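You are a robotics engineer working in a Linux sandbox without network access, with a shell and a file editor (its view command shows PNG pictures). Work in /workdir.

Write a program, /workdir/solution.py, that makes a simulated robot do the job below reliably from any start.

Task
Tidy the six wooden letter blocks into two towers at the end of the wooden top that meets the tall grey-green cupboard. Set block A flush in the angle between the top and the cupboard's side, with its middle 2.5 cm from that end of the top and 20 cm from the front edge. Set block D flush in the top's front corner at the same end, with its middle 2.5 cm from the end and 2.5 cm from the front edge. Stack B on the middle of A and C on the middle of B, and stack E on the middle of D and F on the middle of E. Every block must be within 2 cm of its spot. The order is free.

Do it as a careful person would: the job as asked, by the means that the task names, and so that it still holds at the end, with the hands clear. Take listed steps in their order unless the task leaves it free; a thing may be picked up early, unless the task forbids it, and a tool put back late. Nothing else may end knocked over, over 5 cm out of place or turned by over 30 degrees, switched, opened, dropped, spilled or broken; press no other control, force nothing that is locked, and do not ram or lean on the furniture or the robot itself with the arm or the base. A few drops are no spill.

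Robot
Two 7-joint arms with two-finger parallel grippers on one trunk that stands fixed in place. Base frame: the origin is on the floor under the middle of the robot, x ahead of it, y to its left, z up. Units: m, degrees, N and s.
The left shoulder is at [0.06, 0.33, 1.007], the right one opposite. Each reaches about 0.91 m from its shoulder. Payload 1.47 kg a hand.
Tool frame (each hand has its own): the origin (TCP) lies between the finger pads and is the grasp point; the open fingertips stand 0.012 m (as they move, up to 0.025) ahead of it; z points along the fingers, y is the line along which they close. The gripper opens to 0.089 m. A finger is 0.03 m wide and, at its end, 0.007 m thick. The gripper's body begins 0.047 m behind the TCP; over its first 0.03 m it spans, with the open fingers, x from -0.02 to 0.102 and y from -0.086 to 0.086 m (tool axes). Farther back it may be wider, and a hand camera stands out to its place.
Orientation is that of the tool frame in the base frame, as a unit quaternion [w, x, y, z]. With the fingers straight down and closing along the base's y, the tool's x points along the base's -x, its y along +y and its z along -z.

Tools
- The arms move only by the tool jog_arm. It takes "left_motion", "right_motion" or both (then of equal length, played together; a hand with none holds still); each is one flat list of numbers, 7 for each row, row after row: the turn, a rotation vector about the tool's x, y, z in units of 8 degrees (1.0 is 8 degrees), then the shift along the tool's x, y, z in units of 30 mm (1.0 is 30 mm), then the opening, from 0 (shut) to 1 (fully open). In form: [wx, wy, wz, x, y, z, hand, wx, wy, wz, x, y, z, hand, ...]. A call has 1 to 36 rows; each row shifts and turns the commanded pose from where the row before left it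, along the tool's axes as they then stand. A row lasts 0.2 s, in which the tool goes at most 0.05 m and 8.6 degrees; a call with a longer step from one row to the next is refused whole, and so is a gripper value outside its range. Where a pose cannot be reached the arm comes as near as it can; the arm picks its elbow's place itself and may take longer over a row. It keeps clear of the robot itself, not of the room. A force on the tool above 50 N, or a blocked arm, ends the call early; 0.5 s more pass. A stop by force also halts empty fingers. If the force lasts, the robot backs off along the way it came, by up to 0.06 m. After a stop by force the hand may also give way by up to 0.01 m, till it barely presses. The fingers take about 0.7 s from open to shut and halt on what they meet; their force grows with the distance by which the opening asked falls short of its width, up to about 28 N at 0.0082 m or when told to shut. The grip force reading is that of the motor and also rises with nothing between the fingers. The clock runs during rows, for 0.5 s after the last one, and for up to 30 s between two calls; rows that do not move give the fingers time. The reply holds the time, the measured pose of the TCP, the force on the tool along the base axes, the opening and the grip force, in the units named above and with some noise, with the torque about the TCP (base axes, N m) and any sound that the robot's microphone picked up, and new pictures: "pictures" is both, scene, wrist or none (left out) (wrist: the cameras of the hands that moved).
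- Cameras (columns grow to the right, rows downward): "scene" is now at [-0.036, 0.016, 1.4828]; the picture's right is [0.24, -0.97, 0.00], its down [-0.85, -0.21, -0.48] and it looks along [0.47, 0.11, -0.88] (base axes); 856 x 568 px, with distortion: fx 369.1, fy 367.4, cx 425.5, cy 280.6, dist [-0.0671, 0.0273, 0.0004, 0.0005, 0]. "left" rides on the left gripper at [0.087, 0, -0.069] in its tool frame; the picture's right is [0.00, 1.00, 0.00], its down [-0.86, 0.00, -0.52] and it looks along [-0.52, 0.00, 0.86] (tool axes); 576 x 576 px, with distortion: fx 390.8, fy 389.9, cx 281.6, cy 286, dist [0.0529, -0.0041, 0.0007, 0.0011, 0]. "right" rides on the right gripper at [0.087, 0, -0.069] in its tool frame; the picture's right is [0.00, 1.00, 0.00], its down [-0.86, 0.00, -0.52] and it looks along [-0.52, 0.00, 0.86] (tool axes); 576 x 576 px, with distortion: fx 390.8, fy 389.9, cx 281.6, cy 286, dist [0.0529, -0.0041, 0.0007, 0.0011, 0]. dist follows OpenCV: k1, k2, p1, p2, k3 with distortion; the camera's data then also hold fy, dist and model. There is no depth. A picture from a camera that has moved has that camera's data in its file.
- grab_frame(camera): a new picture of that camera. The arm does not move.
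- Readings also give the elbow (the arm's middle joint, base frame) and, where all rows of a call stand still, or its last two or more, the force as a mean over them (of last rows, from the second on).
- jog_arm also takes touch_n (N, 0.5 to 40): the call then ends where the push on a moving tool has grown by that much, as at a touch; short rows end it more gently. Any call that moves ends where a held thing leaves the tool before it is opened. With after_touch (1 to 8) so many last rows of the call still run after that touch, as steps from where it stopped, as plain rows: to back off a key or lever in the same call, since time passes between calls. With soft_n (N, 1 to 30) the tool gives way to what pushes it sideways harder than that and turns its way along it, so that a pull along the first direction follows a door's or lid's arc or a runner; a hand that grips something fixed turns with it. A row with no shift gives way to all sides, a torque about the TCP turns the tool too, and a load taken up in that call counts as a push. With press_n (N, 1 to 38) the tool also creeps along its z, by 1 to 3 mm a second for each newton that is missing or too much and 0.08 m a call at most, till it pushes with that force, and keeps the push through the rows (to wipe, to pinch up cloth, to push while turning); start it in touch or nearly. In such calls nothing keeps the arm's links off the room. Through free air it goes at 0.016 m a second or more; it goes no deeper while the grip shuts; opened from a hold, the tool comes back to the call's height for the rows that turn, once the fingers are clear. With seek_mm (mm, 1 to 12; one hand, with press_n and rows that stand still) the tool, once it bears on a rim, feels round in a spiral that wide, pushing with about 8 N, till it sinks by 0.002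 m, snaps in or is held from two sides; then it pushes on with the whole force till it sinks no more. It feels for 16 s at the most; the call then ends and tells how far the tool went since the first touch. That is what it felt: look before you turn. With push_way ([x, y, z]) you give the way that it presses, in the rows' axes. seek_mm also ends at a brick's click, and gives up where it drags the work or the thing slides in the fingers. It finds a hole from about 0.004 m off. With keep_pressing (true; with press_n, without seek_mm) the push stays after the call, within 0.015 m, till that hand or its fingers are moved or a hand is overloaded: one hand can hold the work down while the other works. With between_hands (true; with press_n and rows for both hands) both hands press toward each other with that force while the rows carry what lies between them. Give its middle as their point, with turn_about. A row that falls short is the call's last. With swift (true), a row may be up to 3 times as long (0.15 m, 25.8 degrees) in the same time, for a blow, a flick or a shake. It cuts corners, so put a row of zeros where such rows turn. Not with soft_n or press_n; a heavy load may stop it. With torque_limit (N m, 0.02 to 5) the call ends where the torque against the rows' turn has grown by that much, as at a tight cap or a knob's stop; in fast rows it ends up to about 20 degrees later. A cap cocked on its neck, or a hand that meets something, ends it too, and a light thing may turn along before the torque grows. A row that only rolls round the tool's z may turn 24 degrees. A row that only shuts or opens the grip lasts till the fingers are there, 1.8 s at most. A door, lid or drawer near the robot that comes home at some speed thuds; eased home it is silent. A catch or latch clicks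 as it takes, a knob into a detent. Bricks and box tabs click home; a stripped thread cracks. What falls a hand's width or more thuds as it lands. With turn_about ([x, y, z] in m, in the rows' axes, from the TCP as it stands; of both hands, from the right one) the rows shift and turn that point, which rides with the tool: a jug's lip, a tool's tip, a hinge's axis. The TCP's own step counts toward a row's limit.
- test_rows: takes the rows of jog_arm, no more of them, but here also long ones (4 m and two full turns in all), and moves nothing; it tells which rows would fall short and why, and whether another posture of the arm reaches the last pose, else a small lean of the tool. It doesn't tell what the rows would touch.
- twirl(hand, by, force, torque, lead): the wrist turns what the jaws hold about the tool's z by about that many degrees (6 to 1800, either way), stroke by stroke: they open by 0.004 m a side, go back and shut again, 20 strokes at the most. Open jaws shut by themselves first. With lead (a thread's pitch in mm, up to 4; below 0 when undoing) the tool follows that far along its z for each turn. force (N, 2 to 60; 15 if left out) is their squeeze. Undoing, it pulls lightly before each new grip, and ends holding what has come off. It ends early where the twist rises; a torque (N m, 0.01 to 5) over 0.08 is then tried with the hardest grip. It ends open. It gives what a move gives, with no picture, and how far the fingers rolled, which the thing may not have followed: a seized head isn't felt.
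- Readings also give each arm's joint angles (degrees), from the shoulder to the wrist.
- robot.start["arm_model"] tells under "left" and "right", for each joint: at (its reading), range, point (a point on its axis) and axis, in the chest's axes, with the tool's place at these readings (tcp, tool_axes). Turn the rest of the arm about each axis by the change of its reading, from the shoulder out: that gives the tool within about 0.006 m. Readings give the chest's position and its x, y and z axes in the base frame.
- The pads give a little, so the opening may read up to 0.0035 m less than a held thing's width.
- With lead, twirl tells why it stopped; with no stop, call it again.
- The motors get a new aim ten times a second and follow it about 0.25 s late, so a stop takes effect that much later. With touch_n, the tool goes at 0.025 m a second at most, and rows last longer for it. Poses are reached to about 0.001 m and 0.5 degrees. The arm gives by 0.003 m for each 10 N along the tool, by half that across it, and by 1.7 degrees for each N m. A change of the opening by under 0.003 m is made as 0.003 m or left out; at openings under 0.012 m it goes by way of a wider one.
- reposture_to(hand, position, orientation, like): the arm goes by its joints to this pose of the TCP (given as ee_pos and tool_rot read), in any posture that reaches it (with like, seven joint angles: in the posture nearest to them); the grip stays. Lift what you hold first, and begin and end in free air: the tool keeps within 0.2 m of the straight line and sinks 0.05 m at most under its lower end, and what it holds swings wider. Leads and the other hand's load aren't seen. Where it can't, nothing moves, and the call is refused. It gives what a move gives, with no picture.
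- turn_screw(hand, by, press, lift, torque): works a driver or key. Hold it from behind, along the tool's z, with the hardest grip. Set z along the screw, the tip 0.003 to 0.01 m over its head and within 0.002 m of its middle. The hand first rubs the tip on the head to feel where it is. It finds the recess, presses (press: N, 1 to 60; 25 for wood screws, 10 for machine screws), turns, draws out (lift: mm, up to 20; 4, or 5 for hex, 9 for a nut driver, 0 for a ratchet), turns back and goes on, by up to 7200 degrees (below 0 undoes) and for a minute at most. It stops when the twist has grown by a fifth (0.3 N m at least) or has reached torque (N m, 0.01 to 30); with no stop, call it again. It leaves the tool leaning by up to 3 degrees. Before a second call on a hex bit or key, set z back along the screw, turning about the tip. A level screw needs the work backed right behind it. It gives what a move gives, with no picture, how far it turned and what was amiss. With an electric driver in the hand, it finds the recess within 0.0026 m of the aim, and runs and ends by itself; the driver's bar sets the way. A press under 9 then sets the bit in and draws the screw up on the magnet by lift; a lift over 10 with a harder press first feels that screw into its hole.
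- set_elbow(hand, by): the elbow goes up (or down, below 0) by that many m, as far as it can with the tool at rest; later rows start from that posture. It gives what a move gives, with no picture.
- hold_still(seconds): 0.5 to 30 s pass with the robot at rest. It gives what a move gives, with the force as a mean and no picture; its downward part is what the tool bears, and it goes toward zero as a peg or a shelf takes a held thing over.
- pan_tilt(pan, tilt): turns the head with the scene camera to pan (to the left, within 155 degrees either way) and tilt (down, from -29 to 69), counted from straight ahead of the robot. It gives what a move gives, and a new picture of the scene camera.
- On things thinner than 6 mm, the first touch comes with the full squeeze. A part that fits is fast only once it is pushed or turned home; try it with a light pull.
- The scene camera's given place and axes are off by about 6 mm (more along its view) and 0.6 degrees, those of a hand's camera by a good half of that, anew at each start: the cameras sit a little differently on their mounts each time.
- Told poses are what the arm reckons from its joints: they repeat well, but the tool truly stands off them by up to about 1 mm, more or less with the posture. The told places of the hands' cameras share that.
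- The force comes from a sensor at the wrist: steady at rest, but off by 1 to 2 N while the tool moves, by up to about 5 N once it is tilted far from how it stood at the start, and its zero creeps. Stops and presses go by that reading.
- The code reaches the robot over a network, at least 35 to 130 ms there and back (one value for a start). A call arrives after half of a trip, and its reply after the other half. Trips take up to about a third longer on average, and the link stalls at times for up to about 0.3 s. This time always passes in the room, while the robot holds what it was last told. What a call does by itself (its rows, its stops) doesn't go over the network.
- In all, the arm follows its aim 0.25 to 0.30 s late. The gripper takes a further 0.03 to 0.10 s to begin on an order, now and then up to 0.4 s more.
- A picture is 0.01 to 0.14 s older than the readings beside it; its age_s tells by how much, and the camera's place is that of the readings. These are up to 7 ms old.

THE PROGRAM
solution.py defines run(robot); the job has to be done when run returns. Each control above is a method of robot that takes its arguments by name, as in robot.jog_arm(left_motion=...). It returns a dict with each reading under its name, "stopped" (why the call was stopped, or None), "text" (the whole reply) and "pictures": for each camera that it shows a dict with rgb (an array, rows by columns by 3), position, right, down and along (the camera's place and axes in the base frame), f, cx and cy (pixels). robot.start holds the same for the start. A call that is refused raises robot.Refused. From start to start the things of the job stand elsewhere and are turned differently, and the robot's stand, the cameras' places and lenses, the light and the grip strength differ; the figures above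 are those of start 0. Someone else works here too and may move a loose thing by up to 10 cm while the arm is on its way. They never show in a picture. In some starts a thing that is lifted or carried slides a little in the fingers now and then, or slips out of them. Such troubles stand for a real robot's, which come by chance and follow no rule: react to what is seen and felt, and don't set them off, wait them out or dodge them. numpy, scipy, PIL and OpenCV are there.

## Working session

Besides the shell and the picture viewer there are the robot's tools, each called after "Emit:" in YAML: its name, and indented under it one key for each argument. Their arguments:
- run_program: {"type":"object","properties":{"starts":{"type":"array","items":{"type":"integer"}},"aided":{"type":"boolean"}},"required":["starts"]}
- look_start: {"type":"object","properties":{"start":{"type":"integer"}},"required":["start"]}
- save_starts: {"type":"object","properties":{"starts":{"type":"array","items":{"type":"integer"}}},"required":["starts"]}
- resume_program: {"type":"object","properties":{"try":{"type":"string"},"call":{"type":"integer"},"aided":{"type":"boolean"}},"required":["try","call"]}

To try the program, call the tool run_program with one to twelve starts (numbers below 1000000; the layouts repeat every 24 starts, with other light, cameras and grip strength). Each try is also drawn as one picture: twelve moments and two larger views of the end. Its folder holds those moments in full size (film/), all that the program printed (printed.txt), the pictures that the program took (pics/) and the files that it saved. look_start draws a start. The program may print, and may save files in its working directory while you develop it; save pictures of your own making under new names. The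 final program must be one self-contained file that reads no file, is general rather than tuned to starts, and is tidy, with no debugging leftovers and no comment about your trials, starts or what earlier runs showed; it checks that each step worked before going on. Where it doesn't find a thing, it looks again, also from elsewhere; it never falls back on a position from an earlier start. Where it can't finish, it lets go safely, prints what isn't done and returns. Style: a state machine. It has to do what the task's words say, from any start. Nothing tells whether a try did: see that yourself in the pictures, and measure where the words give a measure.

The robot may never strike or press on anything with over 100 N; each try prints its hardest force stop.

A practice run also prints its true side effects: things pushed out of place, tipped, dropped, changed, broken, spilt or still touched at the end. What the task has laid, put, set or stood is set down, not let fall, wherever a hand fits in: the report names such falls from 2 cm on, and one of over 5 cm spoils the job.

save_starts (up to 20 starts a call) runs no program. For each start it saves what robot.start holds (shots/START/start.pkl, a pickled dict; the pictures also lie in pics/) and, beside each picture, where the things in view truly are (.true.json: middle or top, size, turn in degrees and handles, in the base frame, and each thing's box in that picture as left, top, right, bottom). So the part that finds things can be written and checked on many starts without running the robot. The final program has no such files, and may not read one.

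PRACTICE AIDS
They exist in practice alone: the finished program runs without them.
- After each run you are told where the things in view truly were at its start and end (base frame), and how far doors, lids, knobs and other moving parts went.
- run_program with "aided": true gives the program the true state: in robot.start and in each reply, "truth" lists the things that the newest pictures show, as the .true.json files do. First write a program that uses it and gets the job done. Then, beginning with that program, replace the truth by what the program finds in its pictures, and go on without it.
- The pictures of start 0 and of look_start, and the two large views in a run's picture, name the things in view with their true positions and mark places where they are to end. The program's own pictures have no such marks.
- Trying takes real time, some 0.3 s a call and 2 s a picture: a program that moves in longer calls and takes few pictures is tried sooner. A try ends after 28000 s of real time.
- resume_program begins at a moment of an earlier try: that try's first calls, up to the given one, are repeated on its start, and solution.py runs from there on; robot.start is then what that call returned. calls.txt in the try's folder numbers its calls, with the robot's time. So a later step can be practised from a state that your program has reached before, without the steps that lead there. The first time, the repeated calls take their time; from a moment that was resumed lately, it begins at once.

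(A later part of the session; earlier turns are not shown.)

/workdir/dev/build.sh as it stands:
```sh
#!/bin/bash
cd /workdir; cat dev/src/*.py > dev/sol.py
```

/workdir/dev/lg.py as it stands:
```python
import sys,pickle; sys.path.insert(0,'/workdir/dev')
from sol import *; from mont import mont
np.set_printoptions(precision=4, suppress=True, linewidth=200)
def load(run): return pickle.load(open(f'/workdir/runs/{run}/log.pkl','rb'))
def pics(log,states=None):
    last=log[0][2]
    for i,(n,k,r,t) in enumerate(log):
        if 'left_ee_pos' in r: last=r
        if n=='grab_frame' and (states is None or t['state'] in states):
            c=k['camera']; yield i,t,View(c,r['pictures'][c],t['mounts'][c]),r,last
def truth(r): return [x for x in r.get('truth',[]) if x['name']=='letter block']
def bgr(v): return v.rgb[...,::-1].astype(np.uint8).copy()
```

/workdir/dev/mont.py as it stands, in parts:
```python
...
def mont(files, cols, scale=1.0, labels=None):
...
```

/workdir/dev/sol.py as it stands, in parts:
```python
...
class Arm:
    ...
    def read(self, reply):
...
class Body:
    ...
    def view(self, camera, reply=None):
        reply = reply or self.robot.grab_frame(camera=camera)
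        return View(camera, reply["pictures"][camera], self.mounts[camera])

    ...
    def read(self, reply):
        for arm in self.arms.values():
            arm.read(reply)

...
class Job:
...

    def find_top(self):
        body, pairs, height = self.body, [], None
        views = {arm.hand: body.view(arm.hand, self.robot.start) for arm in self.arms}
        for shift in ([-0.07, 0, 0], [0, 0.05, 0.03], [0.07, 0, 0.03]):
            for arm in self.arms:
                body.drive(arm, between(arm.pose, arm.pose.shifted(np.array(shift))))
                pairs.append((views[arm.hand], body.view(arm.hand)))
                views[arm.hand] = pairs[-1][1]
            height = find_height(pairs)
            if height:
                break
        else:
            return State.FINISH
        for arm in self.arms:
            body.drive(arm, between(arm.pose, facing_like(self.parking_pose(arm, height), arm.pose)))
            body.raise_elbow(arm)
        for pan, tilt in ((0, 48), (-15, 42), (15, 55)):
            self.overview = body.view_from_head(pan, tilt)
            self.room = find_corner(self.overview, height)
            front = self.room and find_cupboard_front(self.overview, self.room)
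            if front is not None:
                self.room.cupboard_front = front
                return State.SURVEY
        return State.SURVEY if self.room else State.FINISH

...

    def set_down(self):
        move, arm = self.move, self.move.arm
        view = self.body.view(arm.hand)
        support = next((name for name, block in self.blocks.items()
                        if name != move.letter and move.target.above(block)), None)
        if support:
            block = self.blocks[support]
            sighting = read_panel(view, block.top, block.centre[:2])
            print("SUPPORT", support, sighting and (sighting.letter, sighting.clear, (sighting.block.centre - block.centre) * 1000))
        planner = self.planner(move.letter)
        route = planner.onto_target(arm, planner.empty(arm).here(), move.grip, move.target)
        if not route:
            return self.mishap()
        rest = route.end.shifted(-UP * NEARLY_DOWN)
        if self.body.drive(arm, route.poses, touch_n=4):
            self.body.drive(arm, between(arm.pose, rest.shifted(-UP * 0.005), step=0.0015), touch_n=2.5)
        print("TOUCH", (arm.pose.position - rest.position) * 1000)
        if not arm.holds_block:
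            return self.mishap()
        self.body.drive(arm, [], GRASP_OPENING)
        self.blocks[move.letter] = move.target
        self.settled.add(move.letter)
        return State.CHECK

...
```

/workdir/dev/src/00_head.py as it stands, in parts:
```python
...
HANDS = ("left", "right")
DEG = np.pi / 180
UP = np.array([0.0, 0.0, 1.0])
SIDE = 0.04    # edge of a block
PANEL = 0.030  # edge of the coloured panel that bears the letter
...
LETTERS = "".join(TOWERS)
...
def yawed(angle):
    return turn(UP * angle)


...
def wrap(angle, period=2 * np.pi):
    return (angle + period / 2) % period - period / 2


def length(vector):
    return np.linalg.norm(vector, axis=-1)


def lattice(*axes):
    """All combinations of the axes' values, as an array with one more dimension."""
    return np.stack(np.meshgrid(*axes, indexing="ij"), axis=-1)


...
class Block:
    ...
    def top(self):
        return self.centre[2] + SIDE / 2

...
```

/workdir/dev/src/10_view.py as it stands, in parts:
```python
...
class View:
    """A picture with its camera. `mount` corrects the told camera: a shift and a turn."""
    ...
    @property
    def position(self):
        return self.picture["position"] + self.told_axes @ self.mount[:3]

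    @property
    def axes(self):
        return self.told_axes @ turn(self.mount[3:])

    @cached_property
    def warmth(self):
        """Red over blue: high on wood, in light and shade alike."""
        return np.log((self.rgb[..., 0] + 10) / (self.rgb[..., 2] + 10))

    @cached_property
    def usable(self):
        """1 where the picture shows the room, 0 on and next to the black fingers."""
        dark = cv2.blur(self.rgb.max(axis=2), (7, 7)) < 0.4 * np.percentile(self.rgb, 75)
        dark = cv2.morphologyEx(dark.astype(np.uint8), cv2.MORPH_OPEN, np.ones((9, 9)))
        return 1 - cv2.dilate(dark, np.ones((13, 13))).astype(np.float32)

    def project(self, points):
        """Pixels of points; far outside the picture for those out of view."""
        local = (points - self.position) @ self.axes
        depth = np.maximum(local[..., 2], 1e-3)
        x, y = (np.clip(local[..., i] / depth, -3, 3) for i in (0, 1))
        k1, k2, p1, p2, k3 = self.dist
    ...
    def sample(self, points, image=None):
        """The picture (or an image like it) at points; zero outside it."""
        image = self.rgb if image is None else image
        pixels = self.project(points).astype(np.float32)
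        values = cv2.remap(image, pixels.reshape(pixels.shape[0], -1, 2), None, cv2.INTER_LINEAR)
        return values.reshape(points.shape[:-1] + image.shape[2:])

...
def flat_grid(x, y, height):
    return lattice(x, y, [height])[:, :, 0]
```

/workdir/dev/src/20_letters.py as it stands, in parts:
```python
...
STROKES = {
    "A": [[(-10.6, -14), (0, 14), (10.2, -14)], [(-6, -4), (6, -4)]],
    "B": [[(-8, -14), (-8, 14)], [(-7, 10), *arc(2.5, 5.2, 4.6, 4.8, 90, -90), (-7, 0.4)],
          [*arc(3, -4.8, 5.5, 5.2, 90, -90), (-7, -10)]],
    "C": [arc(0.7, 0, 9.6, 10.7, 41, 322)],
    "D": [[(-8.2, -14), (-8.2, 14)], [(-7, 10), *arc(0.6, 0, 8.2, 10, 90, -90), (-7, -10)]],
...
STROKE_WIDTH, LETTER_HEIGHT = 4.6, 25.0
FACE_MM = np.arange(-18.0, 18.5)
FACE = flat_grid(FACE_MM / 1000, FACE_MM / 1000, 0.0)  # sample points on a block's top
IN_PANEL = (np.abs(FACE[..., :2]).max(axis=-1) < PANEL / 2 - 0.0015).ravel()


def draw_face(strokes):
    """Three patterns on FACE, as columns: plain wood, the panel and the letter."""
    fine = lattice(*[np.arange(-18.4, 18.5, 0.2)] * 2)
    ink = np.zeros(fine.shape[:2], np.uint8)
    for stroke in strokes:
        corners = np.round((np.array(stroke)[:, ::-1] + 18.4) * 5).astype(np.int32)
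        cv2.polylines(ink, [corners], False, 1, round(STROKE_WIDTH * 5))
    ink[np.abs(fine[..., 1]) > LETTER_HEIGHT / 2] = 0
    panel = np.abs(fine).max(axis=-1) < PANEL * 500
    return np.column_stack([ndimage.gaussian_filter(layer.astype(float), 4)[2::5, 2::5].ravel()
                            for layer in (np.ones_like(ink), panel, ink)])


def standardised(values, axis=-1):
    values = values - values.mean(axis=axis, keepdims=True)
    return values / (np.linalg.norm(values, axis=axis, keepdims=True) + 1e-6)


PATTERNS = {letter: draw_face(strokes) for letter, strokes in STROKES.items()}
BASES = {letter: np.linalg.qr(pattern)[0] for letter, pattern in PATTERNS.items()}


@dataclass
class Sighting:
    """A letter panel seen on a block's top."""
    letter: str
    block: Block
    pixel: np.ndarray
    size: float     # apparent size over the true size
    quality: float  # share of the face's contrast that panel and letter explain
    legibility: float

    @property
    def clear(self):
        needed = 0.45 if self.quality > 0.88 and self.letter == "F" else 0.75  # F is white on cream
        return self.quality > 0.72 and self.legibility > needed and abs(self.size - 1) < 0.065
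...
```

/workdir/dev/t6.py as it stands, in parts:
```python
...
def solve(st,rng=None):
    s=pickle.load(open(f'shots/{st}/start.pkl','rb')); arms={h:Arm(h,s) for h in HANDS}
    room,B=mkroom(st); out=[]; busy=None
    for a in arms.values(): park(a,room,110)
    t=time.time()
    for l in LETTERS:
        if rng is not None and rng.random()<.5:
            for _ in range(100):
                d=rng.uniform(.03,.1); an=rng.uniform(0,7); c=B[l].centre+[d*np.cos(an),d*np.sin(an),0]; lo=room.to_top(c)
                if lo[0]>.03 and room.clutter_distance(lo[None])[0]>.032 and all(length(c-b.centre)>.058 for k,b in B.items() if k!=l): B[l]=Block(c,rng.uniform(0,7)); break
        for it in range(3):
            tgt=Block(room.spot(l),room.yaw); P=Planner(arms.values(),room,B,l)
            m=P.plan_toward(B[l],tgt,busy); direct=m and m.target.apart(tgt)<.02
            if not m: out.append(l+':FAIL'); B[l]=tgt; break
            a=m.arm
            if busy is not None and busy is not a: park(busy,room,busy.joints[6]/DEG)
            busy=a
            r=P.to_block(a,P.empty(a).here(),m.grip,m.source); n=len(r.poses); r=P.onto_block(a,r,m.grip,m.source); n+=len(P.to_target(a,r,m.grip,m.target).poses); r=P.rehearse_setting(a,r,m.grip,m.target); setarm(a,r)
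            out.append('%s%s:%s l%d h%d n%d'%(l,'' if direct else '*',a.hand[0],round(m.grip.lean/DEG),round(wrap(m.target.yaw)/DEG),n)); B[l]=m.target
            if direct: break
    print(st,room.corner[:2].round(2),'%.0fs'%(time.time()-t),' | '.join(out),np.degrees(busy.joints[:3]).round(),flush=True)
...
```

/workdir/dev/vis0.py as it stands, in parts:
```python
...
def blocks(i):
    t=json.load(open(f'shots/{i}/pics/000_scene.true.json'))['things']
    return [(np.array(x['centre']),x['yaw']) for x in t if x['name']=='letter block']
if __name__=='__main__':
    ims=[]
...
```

View /workdir/dev/m1.png

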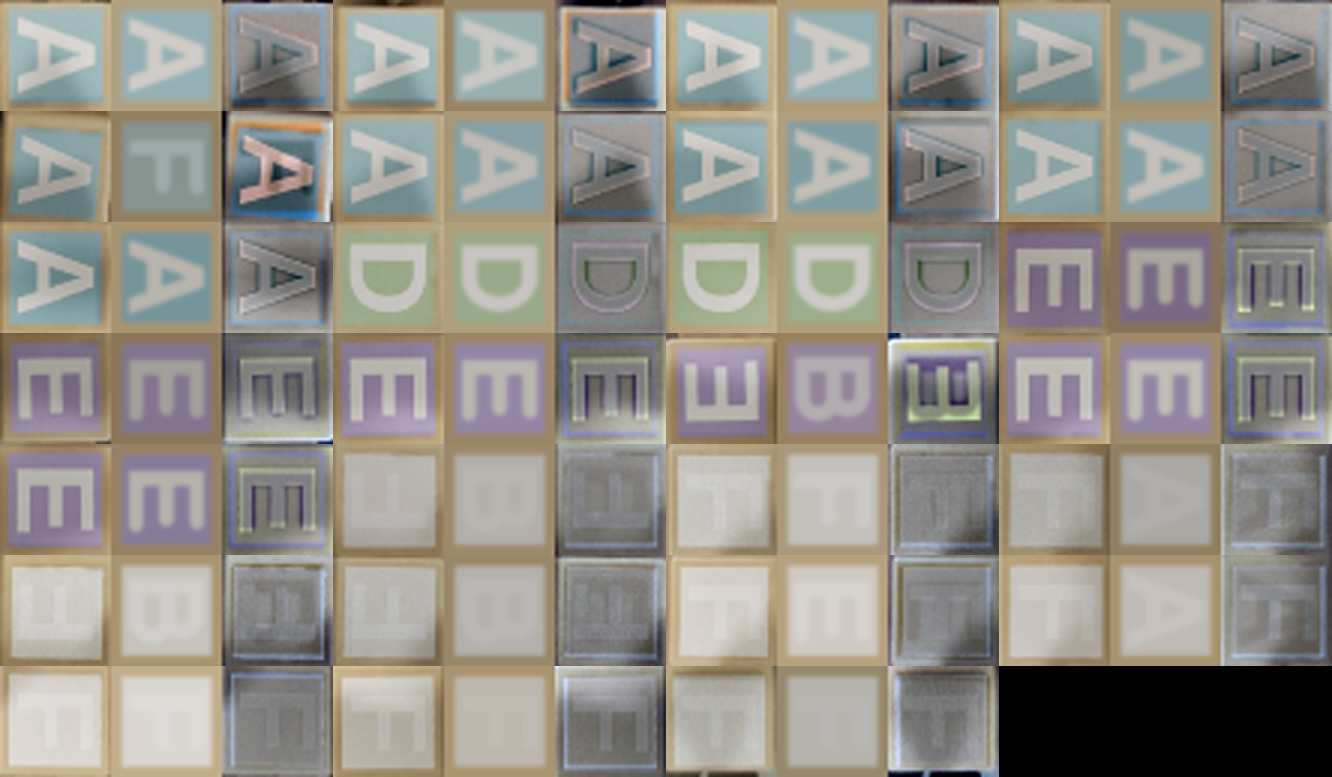

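```bash
cd /workdir && cp -r dev/src /tmp/src_v1 && python3 - <<'E'
p='/workdir/dev/src/20_letters.py'; s=open(p).read()
i=s.index("FACE_MM = ")
s=s[:i]+'''FACE_MM = np.arange(-18.0, 18.5)
FACE = flat_grid(FACE_MM / 1000, FACE_MM / 1000, 0.0)  # sample points on a block's face
IN_PANEL = (np.abs(FACE[..., :2]).max(axis=-1) < PANEL / 2 - 0.0015).ravel()
HUES = np.array([[1 / 3, 1 / 3, 1 / 3], [-1, 0, 1], [-0.7, 1.4, -0.7]], np.float32).T


def fine_pattern(image):
    """An image without its grain and without the slow changes that shadows make."""
    return (cv2.GaussianBlur(image, (0, 0), 0.9, borderType=cv2.BORDER_REPLICATE)
            - cv2.GaussianBlur(image, (0, 0), 3.0, borderType=cv2.BORDER_REPLICATE))


def draw_face(strokes):
    """Two patterns on FACE, as orthonormal columns: the panel, and what the letter adds to it."""
    fine = lattice(*[np.arange(-18.4, 18.5, 0.2)] * 2)
    ink = np.zeros(fine.shape[:2], np.uint8)
    for stroke in strokes:
        corners = np.round((np.array(stroke)[:, ::-1] + 18.4) * 5).astype(np.int32)
        cv2.polylines(ink, [corners], False, 1, round(STROKE_WIDTH * 5))
    ink[np.abs(fine[..., 1]) > LETTER_HEIGHT / 2] = 0
    panel = np.abs(fine).max(axis=-1) < PANEL * 500
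    layers = [ndimage.gaussian_filter(layer.astype(np.float32), 3)[2::5, 2::5] for layer in (panel, ink)]
    basis, scales = np.linalg.qr(np.column_stack([fine_pattern(layer).ravel() for layer in layers]))
    return basis * np.sign(np.diag(scales))


PATTERNS = {letter: draw_face(strokes) for letter, strokes in STROKES.items()}
READINGS = list(itertools.product(LETTERS, range(4)))  # a letter, and its quarter turns
TURNED_PATTERNS = np.column_stack([np.rot90(PATTERNS[letter].reshape(*FACE.shape[:2], 2), k).reshape(-1, 2)
                                   for letter, k in READINGS])


@dataclass
class Sighting:
    """A letter panel seen on a block's top."""
    letter: str
    block: Block
    pixel: np.ndarray
    size: float        # apparent size over the true size
    quality: float     # share of the face's contrast that panel and letter explain
    legibility: float  # how well the inside of the panel matches the letter
    ink: float         # the letter's contrast over the panel's

    @property
    def clear(self):
        faint = self.ink < 0.2  # F is white on cream
        return (self.quality > 0.6 and abs(self.size - 1) < 0.065 and faint == (self.letter == "F")
                and self.legibility > (0.3 if faint else 0.7))


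def face_pattern(view, height, x, y, yaw, size=1.0):
    colours = view.sample(size * FACE @ yawed(yaw).T + [x, y, height], view.hues)
    return fine_pattern(colours).reshape(-1, 3)


def legibility(face, letter):
    panel, ink = PATTERNS[letter].T
    paleness = (face - np.outer(panel, panel @ face))[IN_PANEL] @ [1, 0.5, 0]
    return paleness @ ink[IN_PANEL] / (length(paleness) * length(ink[IN_PANEL]) + 1e-9)


def fit_panel(view, height, letter, guess):
    """Align a letter's pattern with the picture, from a guess of x, y and yaw."""
    basis = PATTERNS[letter]
    unit = np.array([0.001, 0.001, 0.05, 0.05])

    def misfit(pose):
        face = face_pattern(view, height, *pose)
        return (face - basis @ (basis.T @ face)).ravel() / (np.linalg.norm(face) + 0.01)

    pose = np.array([*guess, 1.0])
    for _ in range(12):
        slopes = np.column_stack([misfit(pose + step) - misfit(pose - step)
                                  for step in np.diag(0.25 * unit)]) / 0.5
        change = np.clip(np.linalg.lstsq(slopes, -misfit(pose), rcond=None)[0], -1.5, 1.5)
        pose += change * unit
        if np.abs(change).max() < 0.02:
            break
    face, middle = face_pattern(view, height, *pose), np.array([*pose[:2], height])
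    panel, ink = length(basis.T @ face)
    return Sighting(letter, Block(middle - UP * SIDE / 2, wrap(pose[2])), view.project(middle), pose[3],
                    quality=(panel ** 2 + ink ** 2) / (np.sum(face ** 2) + 0.01),
                    legibility=legibility(face, letter), ink=ink / (panel + 1e-9))


def read_panel(view, height, spot):
    """The letter panel that best fits the picture within a few mm of a spot, or None."""
    span, size = np.arange(-24, 25) / 1000, len(FACE_MM)
    patch = flat_grid(span, span, 0.0)
    yaws = np.arange(0, 90, 7.5) * DEG
    hues = view.sample(np.array([patch @ yawed(yaw).T for yaw in yaws]) + [*spot, height], view.hues)
    paleness = np.array([fine_pattern(image) for image in hues[..., 0] + hues[..., 1]])
    windows = np.lib.stride_tricks.sliding_window_view(paleness, (size, size), axis=(1, 2))
    windows = windows.reshape(*windows.shape[:3], -1)
    matches = np.maximum(windows @ TURNED_PATTERNS / (length(windows)[..., None] + 0.01), 0)
    scores = np.hypot(matches[..., ::2], matches[..., 1::2])
    if scores.max() < 0.5:
        return None
    yaw, i, j, reading = np.unravel_index(scores.argmax(), scores.shape)
    letter, k = READINGS[reading]
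    offset = yawed(yaws[yaw]) @ patch[i + size // 2, j + size // 2]
    seen = fit_panel(view, height, letter, (*(spot + offset[:2]), yaws[yaw] + k * np.pi / 2))
    # A faint letter hardly counts beside the panel's rim, so read it again without the rim.
    poses = [(*seen.block.centre[:2], seen.block.yaw + k * np.pi / 2) for k in range(4)]
    faces = [face_pattern(view, height, *pose, seen.size) for pose in poses]
    letter, k = max(READINGS, key=lambda reading: legibility(faces[reading[1]], reading[0]))
    return seen if (letter, k) == (seen.letter, 0) else fit_panel(view, height, letter, poses[k])


def find_panels(view, height, middle, reach):
    """The letter panels that lie at this height within `reach` of `middle`."""
    step = 0.002
    span = np.arange(-reach - 0.03, reach + 0.03, step)
    grid = flat_grid(middle[0] + span, middle[1] + span, height)
    blue = np.log(np.maximum(view.sample(grid)[..., 2], 50))
    radius = length(lattice(*[np.arange(-15, 16) * step] * 2))
    disc, ring = radius < 0.014, (radius > 0.022) & (radius < 0.03)
    paler = cv2.filter2D(blue, -1, disc / disc.sum() - ring / ring.sum())
    peaks = np.argwhere((paler == ndimage.maximum_filter(paler, 11)) & (paler > 0.15))
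    peaks = sorted(map(tuple, peaks), key=lambda peak: -paler[peak])[:24]
    seen = (read_panel(view, height, grid[peak][:2]) for peak in peaks)
    return [sighting for sighting in seen if sighting and sighting.clear]

'''
open(p,'w').write(s)
p='/workdir/dev/src/20_letters.py'; s=open(p).read()
s=s.replace("HUES = np.array([[1 / 3, 1 / 3, 1 / 3], [-1, 0, 1], [-0.7, 1.4, -0.7]], np.float32).T\n","")
open(p,'w').write(s)
p='/workdir/dev/src/10_view.py'; s=open(p).read()
s=s.replace('''    @cached_property
    def warmth(self):
        """Red over blue: high on wood, in light and shade alike."""
        return np.log((self.rgb[..., 0] + 10) / (self.rgb[..., 2] + 10))
''','''    @cached_property
    def hues(self):
        """Brightness, blueness and greenness, from the colours' logarithms."""
        return np.log(self.rgb + 10) @ np.float32([[1 / 3] * 3, [-1, 0, 1], [-0.7, 1.4, -0.7]]).T

    @cached_property
    def warmth(self):
        """Red over blue: high on wood, in light and shade alike."""
        return -self.hues[..., 1]
''')
open(p,'w').write(s)
E
bash dev/build.sh; cat > dev/t7.py <<'E'
# panel reading at true places: statistics by letter
import sys,time; sys.path.insert(0,'dev')
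from lg import *
from vis0 import blocks
def cases(runs,shots):
    for run in runs:
        for i,t,v,r,last in pics(load(run)):
            if t['state'] in('find_top','grasp','set_down','carry') or not t['blocks'] and t['state']!='survey': continue
            yield run,i,t,v,[x for x in truth(r)]
    for st in shots:
        s=pickle.load(open(f'shots/{st}/start.pkl','rb'))
        for h in HANDS: yield st,h,None,View(h,s['pictures'][h],np.zeros(6)),[dict(centre=c,yaw=y,letter=l) for l,(c,y) in zip(LETTERS,blocks(st))]
if __name__=='__main__':
  rows=[]; ims=[]; t0=time.time()
  for run,i,t,v,T in cases(sys.argv[1:],range(24)):
    for x in T:
        c=np.array(x['centre'])
        if any(np.hypot(*(np.array(y['centre'])-c)[:2])<.02 and y['centre'][2]>c[2]+.02 for y in T): continue
        if v.sample(FACE*1.1+c+[0,0,.02],v.usable).min()<.99: continue
        s=read_panel(v,c[2]+.02,c[:2]+(0 if t and t['state']!='survey' else 0))
        if s: rows.append((x.get('letter','?'),s.letter,s.size,s.quality,s.legibility,s.ink,s.clear,length(s.block.centre-c)*1000,bool(t) and t['state']!='survey'))
        if not(s and s.clear and x.get('letter',s.letter)==s.letter):
            im=cv2.resize(v.sample(FACE*1.5+c+[0,0,.02])[...,::-1].astype(np.uint8),None,fx=4,fy=4)
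            if s: cv2.putText(im,'%s %.2f %.2f'%(s.letter,s.size,s.quality),(2,12),0,.45,(0,0,200),1); cv2.putText(im,'%.2f %.2f'%(s.legibility,s.ink),(2,142),0,.45,(0,0,200),1)
            ims.append(im)
  print(len(rows),len(ims),time.time()-t0)
  for l in LETTERS:
    R=np.array([r[2:] for r in rows if r[1]==l],float)
    print(l,len(R),'clear',R[:,4].mean().round(2),*['%s %s'%(n,np.percentile(R[:,k],[2,10,50,98]).round(2)) for k,n in ((0,'size'),(1,'q'),(2,'leg'),(3,'ink'))],'err',np.percentile(R[R[:,6]*R[:,4]>0,5],[50,90,100]).round(1))
  cv2.imwrite('dev/m1.png',mont(ims[:70],10))
E
OMP_NUM_THREADS=1 python3 dev/t7.py 007_start0
```

```text
347 112 10.52618670463562
A 77 clear 0.77 size [0.96 0.97 1.01 1.03] q [0.34 0.42 0.87 0.95] leg [0.15 0.2  0.93 0.95] ink [0.09 0.13 0.65 0.77] err [2.2 3.  6.2]
B 99 clear 0.94 size [0.97 0.99 1.02 1.07] q [0.45 0.78 0.91 0.94] leg [0.31 0.93 0.97 0.97] ink [0.18 1.15 1.37 1.63] err [2.2 3.6 9.8]
C 47 clear 0.91 size [0.96 0.97 1.01 1.03] q [0.43 0.69 0.92 0.95] leg [0.23 0.91 0.98 0.99] ink [0.17 2.77 3.11 4.15] err [1.7 2.9 6.5]Traceback (most recent call last):
  File "/workdir/dev/t7.py", line 29, in <module>
    print(l,len(R),'clear',R[:,4].mean().round(2),*['%s %s'%(n,np.percentile(R[:,k],[2,10,50,98]).round(2)) for k,n in ((0,'size'),(1,'q'),(2,'leg'),(3,'ink'))],'err',np.percentile(R[R[:,6]*R[:,4]>0,5],[50,90,100]).round(1))
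                                                                                                                                                                       ~~~~~~~~~~~~~^^^^^^^^^^^^^^^^^^^^^^^^^^^^^^^^^^
    return _quantile_unchecked(
        a, q, axis, out, overwrite_input, method, keepdims, weights)
    return _ureduce(a,
                    func=_quantile_ureduce_func,
    ...<5 lines>...
                    overwrite_input=overwrite_input,
                    method=method)
    r = func(a, **kwargs)
    result = _quantile(arr,
                       quantiles=q,
    ...<2 lines>...
                       out=out,
                       weights=wgt)
    slices_having_nans = np.isnan(arr[-1, ...])
                                  ~~~^^^^^^^^^
IndexError: index -1 is out of bounds for axis 0 with size 0
```

View /workdir/dev/m1.png

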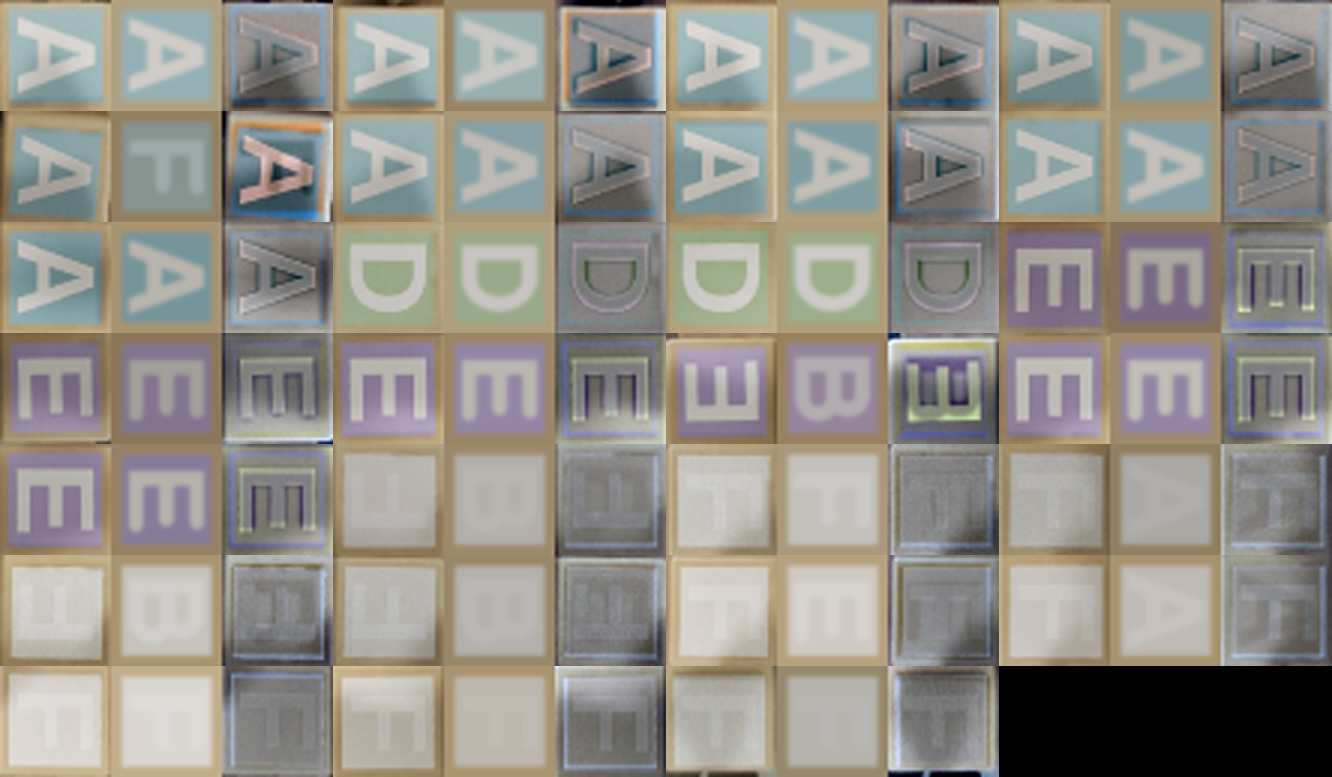

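```bash
cd /workdir && sed -i 's/np.percentile(R\[R\[:,6\]\*R\[:,4\]>0,5\]/np.percentile(np.r_[0,R[R[:,6]*R[:,4]>0,5]]/' dev/t7.py && OMP_NUM_THREADS=1 python3 dev/t7.py 007_start0 2>&1 | tail -7
```

```text
347 112 10.334038734436035
A 77 clear 0.77 size [0.96 0.97 1.01 1.03] q [0.34 0.42 0.87 0.95] leg [0.15 0.2  0.93 0.95] ink [0.09 0.13 0.65 0.77] err [2.2 3.  6.2]
B 99 clear 0.94 size [0.97 0.99 1.02 1.07] q [0.45 0.78 0.91 0.94] leg [0.31 0.93 0.97 0.97] ink [0.18 1.15 1.37 1.63] err [2.2 3.3 9.8]
C 47 clear 0.91 size [0.96 0.97 1.01 1.03] q [0.43 0.69 0.92 0.95] leg [0.23 0.91 0.98 0.99] ink [0.17 2.77 3.11 4.15] err [1.7 2.9 6.5]
D 25 clear 0.04 size [0.95 1.   1.03 1.13] q [0.26 0.26 0.5  0.82] leg [0.25 0.26 0.32 0.76] ink [0.12 0.14 0.23 1.14] err [0. 0. 0.]
E 48 clear 0.83 size [0.98 0.99 1.02 1.09] q [0.32 0.59 0.85 0.95] leg [0.35 0.47 0.95 0.97] ink [0.14 0.39 0.71 0.89] err [1.7 3.9 4.7]
F 51 clear 0.43 size [0.97 0.99 1.01 1.09] q [0.26 0.39 0.54 0.91] leg [0.15 0.23 0.33 0.89] ink [0.08 0.1  0.15 0.47] err [1.5 2.1 2.7]
```

View /workdir/dev/m1.png

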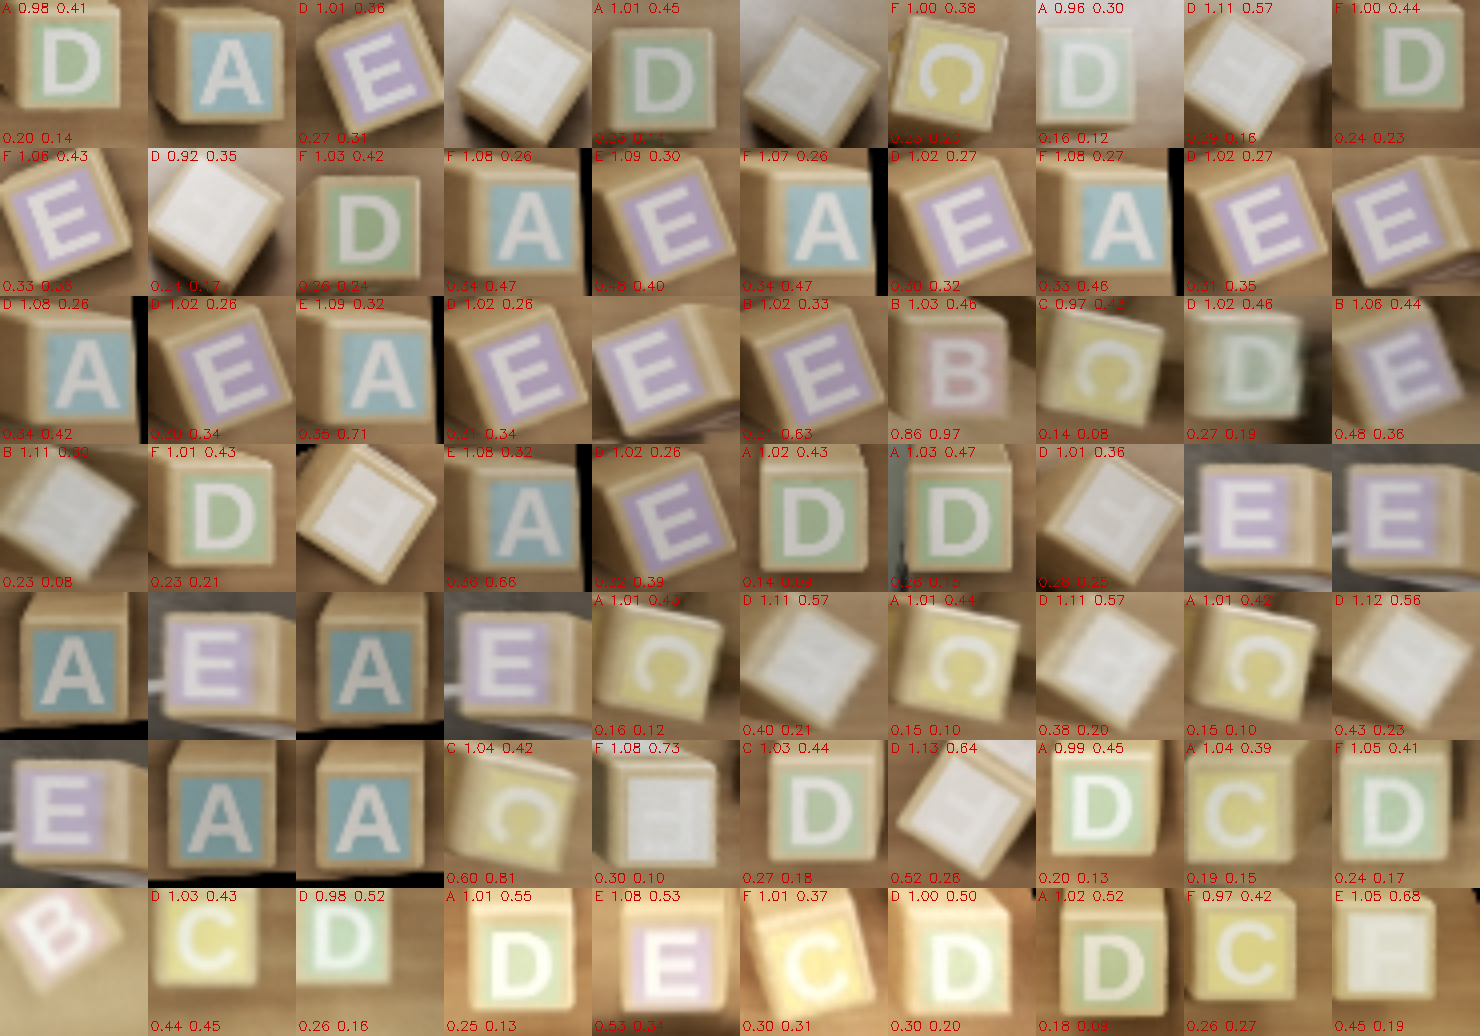

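```bash
cd /workdir && OMP_NUM_THREADS=1 python3 - <<'E'
import sys; sys.path.insert(0,'dev')
from lg import *
log=load('007_start0')
for i,t,v,r,last in pics(log,('approach',)):
    if i!=112: continue
    for k in range(4):
        f=face_pattern(v,.89,.43,.247,k*np.pi/2); print(k,(PATTERNS['D'].T@f).round(2),np.linalg.norm(f),legibility(f,'D'))
    print(fit_panel(v,.89,'D',(.43,.247,np.pi/2))); print(read_panel(v,.89,np.array([.43,.247])))
print([(l,(PATTERNS[l].T@PATTERNS[l]).round(2).ravel()) for l in LETTERS], [(l, PATTERNS[l][:,0]@PATTERNS['A'][:,0]) for l in LETTERS])
E
```

```text
0 [[ 0.05  0.97  0.41]
 [ 0.82  0.24 -0.65]] 2.5989227 0.47582552131669364
1 [[ 0.04  0.9   0.39]
 [ 1.37  0.39 -1.11]] 2.5989215 0.8368147000250702
2 [[ 0.03  0.91  0.4 ]
 [ 0.79  0.2  -0.66]] 2.5989227 0.4658280038534224
3 [[ 0.04  0.98  0.42]
 [ 0.97  0.28 -0.79]] 2.5989223 0.5677270865255482
Sighting(letter='D', block=Block(centre=array([0.4312, 0.2467, 0.87  ]), yaw=np.float64(1.5745220950248209)), pixel=array([290.4153, 297.8852]), size=np.float64(1.0095714178169146), quality=np.float32(0.893415), legibility=np.float64(0.9712445133763554), ink=np.float32(1.5658041))
Sighting(letter='A', block=Block(centre=array([0.4344, 0.242 , 0.87  ]), yaw=np.float64(0.01173170650145039)), pixel=array([278.7288, 304.2248]), size=np.float64(1.0228348849341273), quality=np.float32(0.42500842), legibility=np.float64(0.1397683283464019), ink=np.float32(0.08679633))
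[('A', array([1., 0., 0., 1.], dtype=float32)), ('B', array([1., 0., 0., 1.], dtype=float32)), ('C', array([ 1., -0., -0.,  1.], dtype=float32)), ('D', array([ 1., -0., -0.,  1.], dtype=float32)), ('E', array([1., 0., 0., 1.], dtype=float32)), ('F', array([ 1., -0., -0.,  1.], dtype=float32))] [('A', np.float32(1.0)), ('B', np.float32(1.0)), ('C', np.float32(1.0)), ('D', np.float32(1.0)), ('E', np.float32(1.0)), ('F', np.float32(1.0))]
```

```bash
cd /workdir && python3 - <<'E'
p='/workdir/dev/src/20_letters.py'; s=open(p).read()
s=s.replace('''TURNED_PATTERNS = np.column_stack([np.rot90(PATTERNS[letter].reshape(*FACE.shape[:2], 2), k).reshape(-1, 2)
                                   for letter, k in READINGS])''','''COARSE_PATTERNS = 2 * np.column_stack([
    np.rot90(PATTERNS[letter].reshape(*FACE.shape[:2], 2), k)[::2, ::2].reshape(-1, 2)
    for letter, k in READINGS])''')
i=s.index("    span, size = np.arange(-24"); j=s.index("    yaw, i, j, reading")
s=s[:i]+'''    span, size = np.arange(-28, 29) / 1000, len(FACE_MM)
    patch = flat_grid(span, span, 0.0)
    yaws = np.arange(0, 90, 7.5) * DEG
    hues = view.sample(np.array([patch @ yawed(yaw).T for yaw in yaws]) + [*spot, height], view.hues)
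    windows = np.lib.stride_tricks.sliding_window_view(
        np.array([fine_pattern(image) for image in hues]), (size, size), axis=(1, 2))[..., ::2, ::2]
    windows = windows.reshape(*windows.shape[:4], -1)
    matches = np.sum((windows @ COARSE_PATTERNS) ** 2, axis=3)
    energy = np.einsum("...ck,...ck->...", windows, windows) + 0.01
    scores = (matches[..., ::2] + matches[..., 1::2]) / energy[..., None]
    if scores.max() < 0.35:
        return None
'''+s[j:]
open(p,'w').write(s)
E
bash dev/build.sh;  OMP_NUM_THREADS=1 python3 dev/t7.py 007_start0 2>&1 | tail -7
```

```text
307 98 12.100496530532837
A 76 clear 0.8 size [0.96 0.98 1.01 1.03] q [0.42 0.44 0.87 0.96] leg [0.15 0.19 0.93 0.95] ink [0.1  0.12 0.65 0.77] err [2.2 3.  6.2]
B 96 clear 0.97 size [0.97 0.99 1.02 1.06] q [0.7  0.81 0.91 0.94] leg [0.46 0.95 0.97 0.97] ink [0.2  1.16 1.37 1.63] err [2.2 3.8 9.8]
C 58 clear 0.97 size [0.96 0.97 1.   1.02] q [0.48 0.79 0.91 0.95] leg [0.29 0.94 0.98 0.99] ink [0.45 2.78 3.23 4.17] err [1.7 2.3 3. ]
D 10 clear 0.6 size [0.97 0.98 1.01 1.06] q [0.47 0.5  0.89 0.92] leg [0.26 0.27 0.97 0.98] ink [0.13 0.15 1.6  1.77] err [1.  1.5 1.6]
E 47 clear 0.96 size [0.97 0.99 1.02 1.08] q [0.71 0.8  0.91 0.95] leg [0.52 0.93 0.95 0.97] ink [0.32 0.63 0.69 0.82] err [1.8 3.2 3.8]
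F 20 clear 0.55 size [0.97 0.99 1.02 1.07] q [0.45 0.46 0.72 0.91] leg [0.14 0.21 0.37 0.89] ink [0.08 0.1  0.13 0.21] err [1.6 2.4 2.7]
```

View /workdir/dev/m1.png

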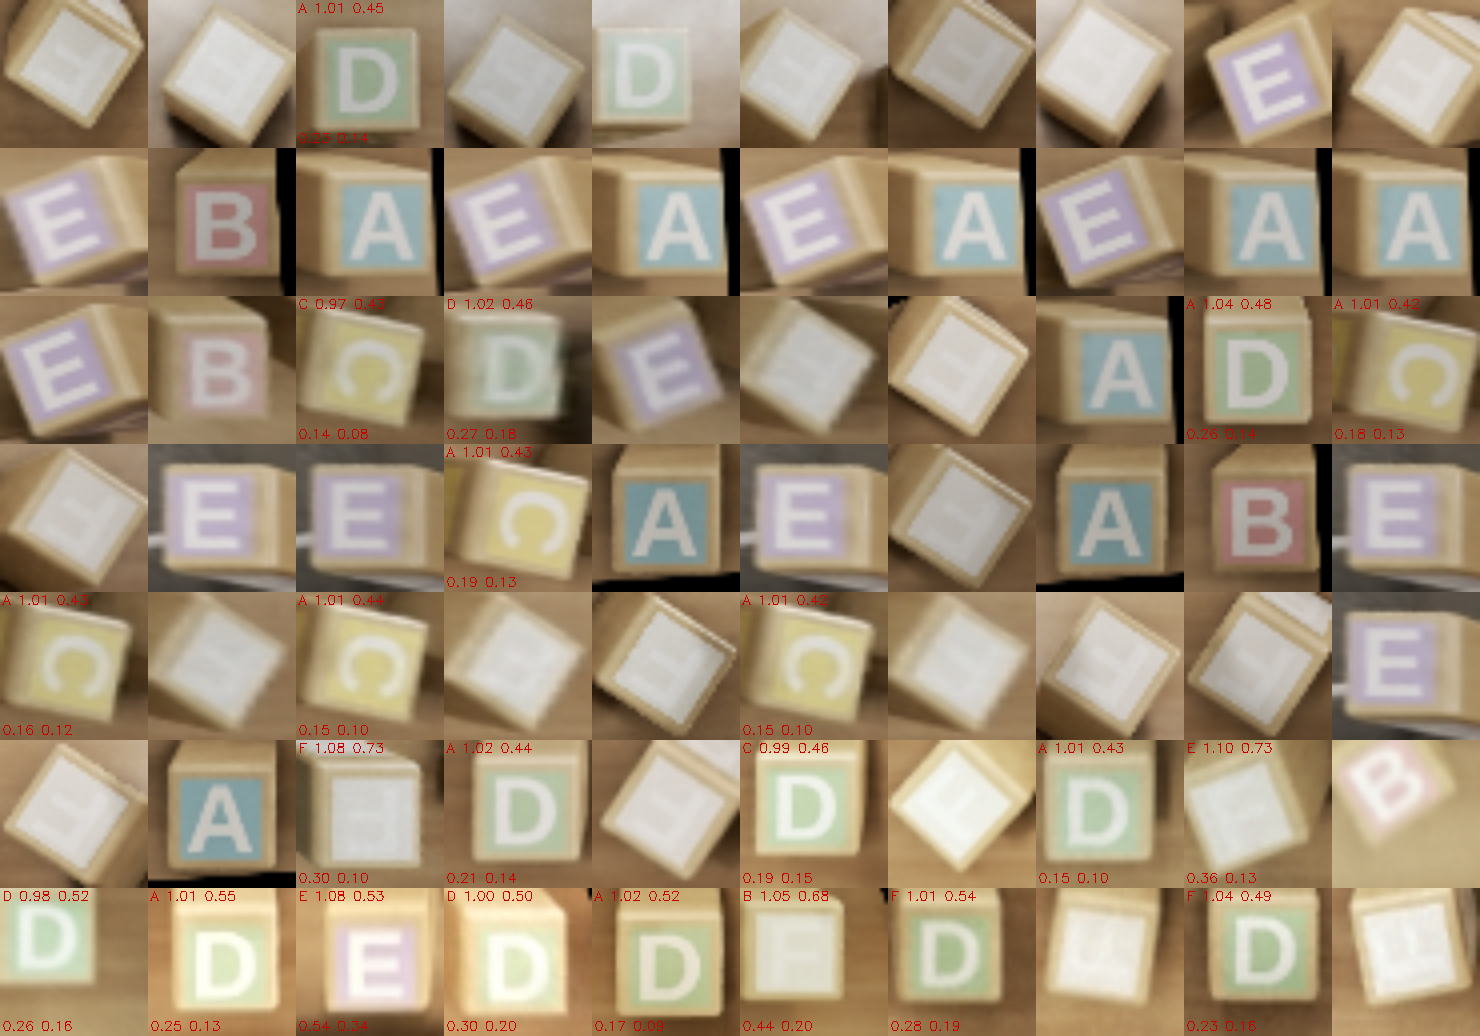

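```bash
cd /workdir && python3 - <<'E'
p='/workdir/dev/src/20_letters.py'; s=open(p).read()
i=s.index("def draw_face"); j=s.index("@dataclass\nclass Sighting")
s=s[:i]+'''def draw_face(strokes):
    """Two images on FACE: the panel and the letter."""
    fine = lattice(*[np.arange(-18.4, 18.5, 0.2)] * 2)
    ink = np.zeros(fine.shape[:2], np.uint8)
    for stroke in strokes:
        corners = np.round((np.array(stroke)[:, ::-1] + 18.4) * 5).astype(np.int32)
        cv2.polylines(ink, [corners], False, 1, round(STROKE_WIDTH * 5))
    ink[np.abs(fine[..., 1]) > LETTER_HEIGHT / 2] = 0
    panel = np.abs(fine).max(axis=-1) < PANEL * 500
    return [ndimage.gaussian_filter(layer.astype(np.float32), 3)[2::5, 2::5] for layer in (panel, ink)]


def orthonormal(images):
    """Columns that hold what each image adds to those before it."""
    basis, scales = np.linalg.qr(np.column_stack([image.ravel() for image in images]))
    return (basis * np.sign(np.diag(scales))).astype(np.float32)


FACES = {letter: draw_face(strokes) for letter, strokes in STROKES.items()}
PATTERNS = {letter: orthonormal(map(fine_pattern, face)) for letter, face in FACES.items()}
READINGS = list(itertools.product(LETTERS, range(4)))  # a letter, and its quarter turns
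# For the first search, on every other point: even or sloping light, then each reading's patterns.
SLOPES = [FACE[::2, ::2, 0] ** i * FACE[::2, ::2, 1] ** j for i, j in ((0, 0), (1, 0), (0, 1), (1, 1))]
COARSE_PATTERNS = np.column_stack([orthonormal(SLOPES)] + [
    orthonormal(SLOPES + [np.rot90(image, k)[::2, ::2] for image in FACES[letter]])[:, -2:]
    for letter, k in READINGS])


'''+s[j:]
i=s.index("    windows = np.lib"); j=s.index("    yaw, i, j, reading")
s=s[:i]+'''    windows = np.lib.stride_tricks.sliding_window_view(
        hues - hues.mean(axis=(0, 1, 2)), (size, size), axis=(1, 2))[..., ::2, ::2]
    windows = windows.reshape(*windows.shape[:4], -1)
    parts = np.sum((windows @ COARSE_PATTERNS) ** 2, axis=3)
    contrast = np.einsum("...ck,...ck->...", windows, windows) - parts[..., :len(SLOPES)].sum(axis=-1)
    scores = (parts[..., len(SLOPES)::2] + parts[..., len(SLOPES) + 1::2]) / (contrast[..., None] + 0.1)
    if scores.max() < 0.4:
        return None
'''+s[j:]
open(p,'w').write(s)
E
bash dev/build.sh;  OMP_NUM_THREADS=1 python3 dev/t7.py 007_start0 2>&1 | tail -7
```

```text
370 15 13.032276391983032
A 71 clear 0.99 size [0.96 0.97 1.01 1.03] q [0.64 0.81 0.88 0.96] leg [0.84 0.9  0.93 0.95] ink [0.59 0.62 0.68 0.77] err [2.2 4.7 6.1]
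B 97 clear 0.99 size [0.97 0.99 1.02 1.03] q [0.75 0.81 0.91 0.94] leg [0.9  0.95 0.97 0.97] ink [1.12 1.18 1.38 1.63] err [2.2 3.1 9.8]
C 65 clear 0.97 size [0.95 0.97 0.99 1.02] q [0.6  0.7  0.9  0.95] leg [0.86 0.91 0.97 0.99] ink [2.35 2.8  3.44 4.27] err [1.7 2.8 6.5]
D 26 clear 0.96 size [0.94 0.95 0.98 1.02] q [0.58 0.73 0.89 0.91] leg [0.59 0.92 0.97 0.98] ink [0.86 1.6  1.78 2.03] err [1.1 1.5 1.6]
E 62 clear 0.94 size [0.97 0.99 1.01 1.03] q [0.62 0.7  0.86 0.95] leg [0.41 0.86 0.95 0.97] ink [0.1  0.63 0.72 0.91] err [3.1 4.2 4.8]
F 49 clear 0.88 size [0.94 0.96 1.   1.04] q [0.27 0.51 0.78 0.91] leg [0.2  0.48 0.76 0.92] ink [0.08 0.09 0.12 1.85] err [1.6 2.4 3.3]
```

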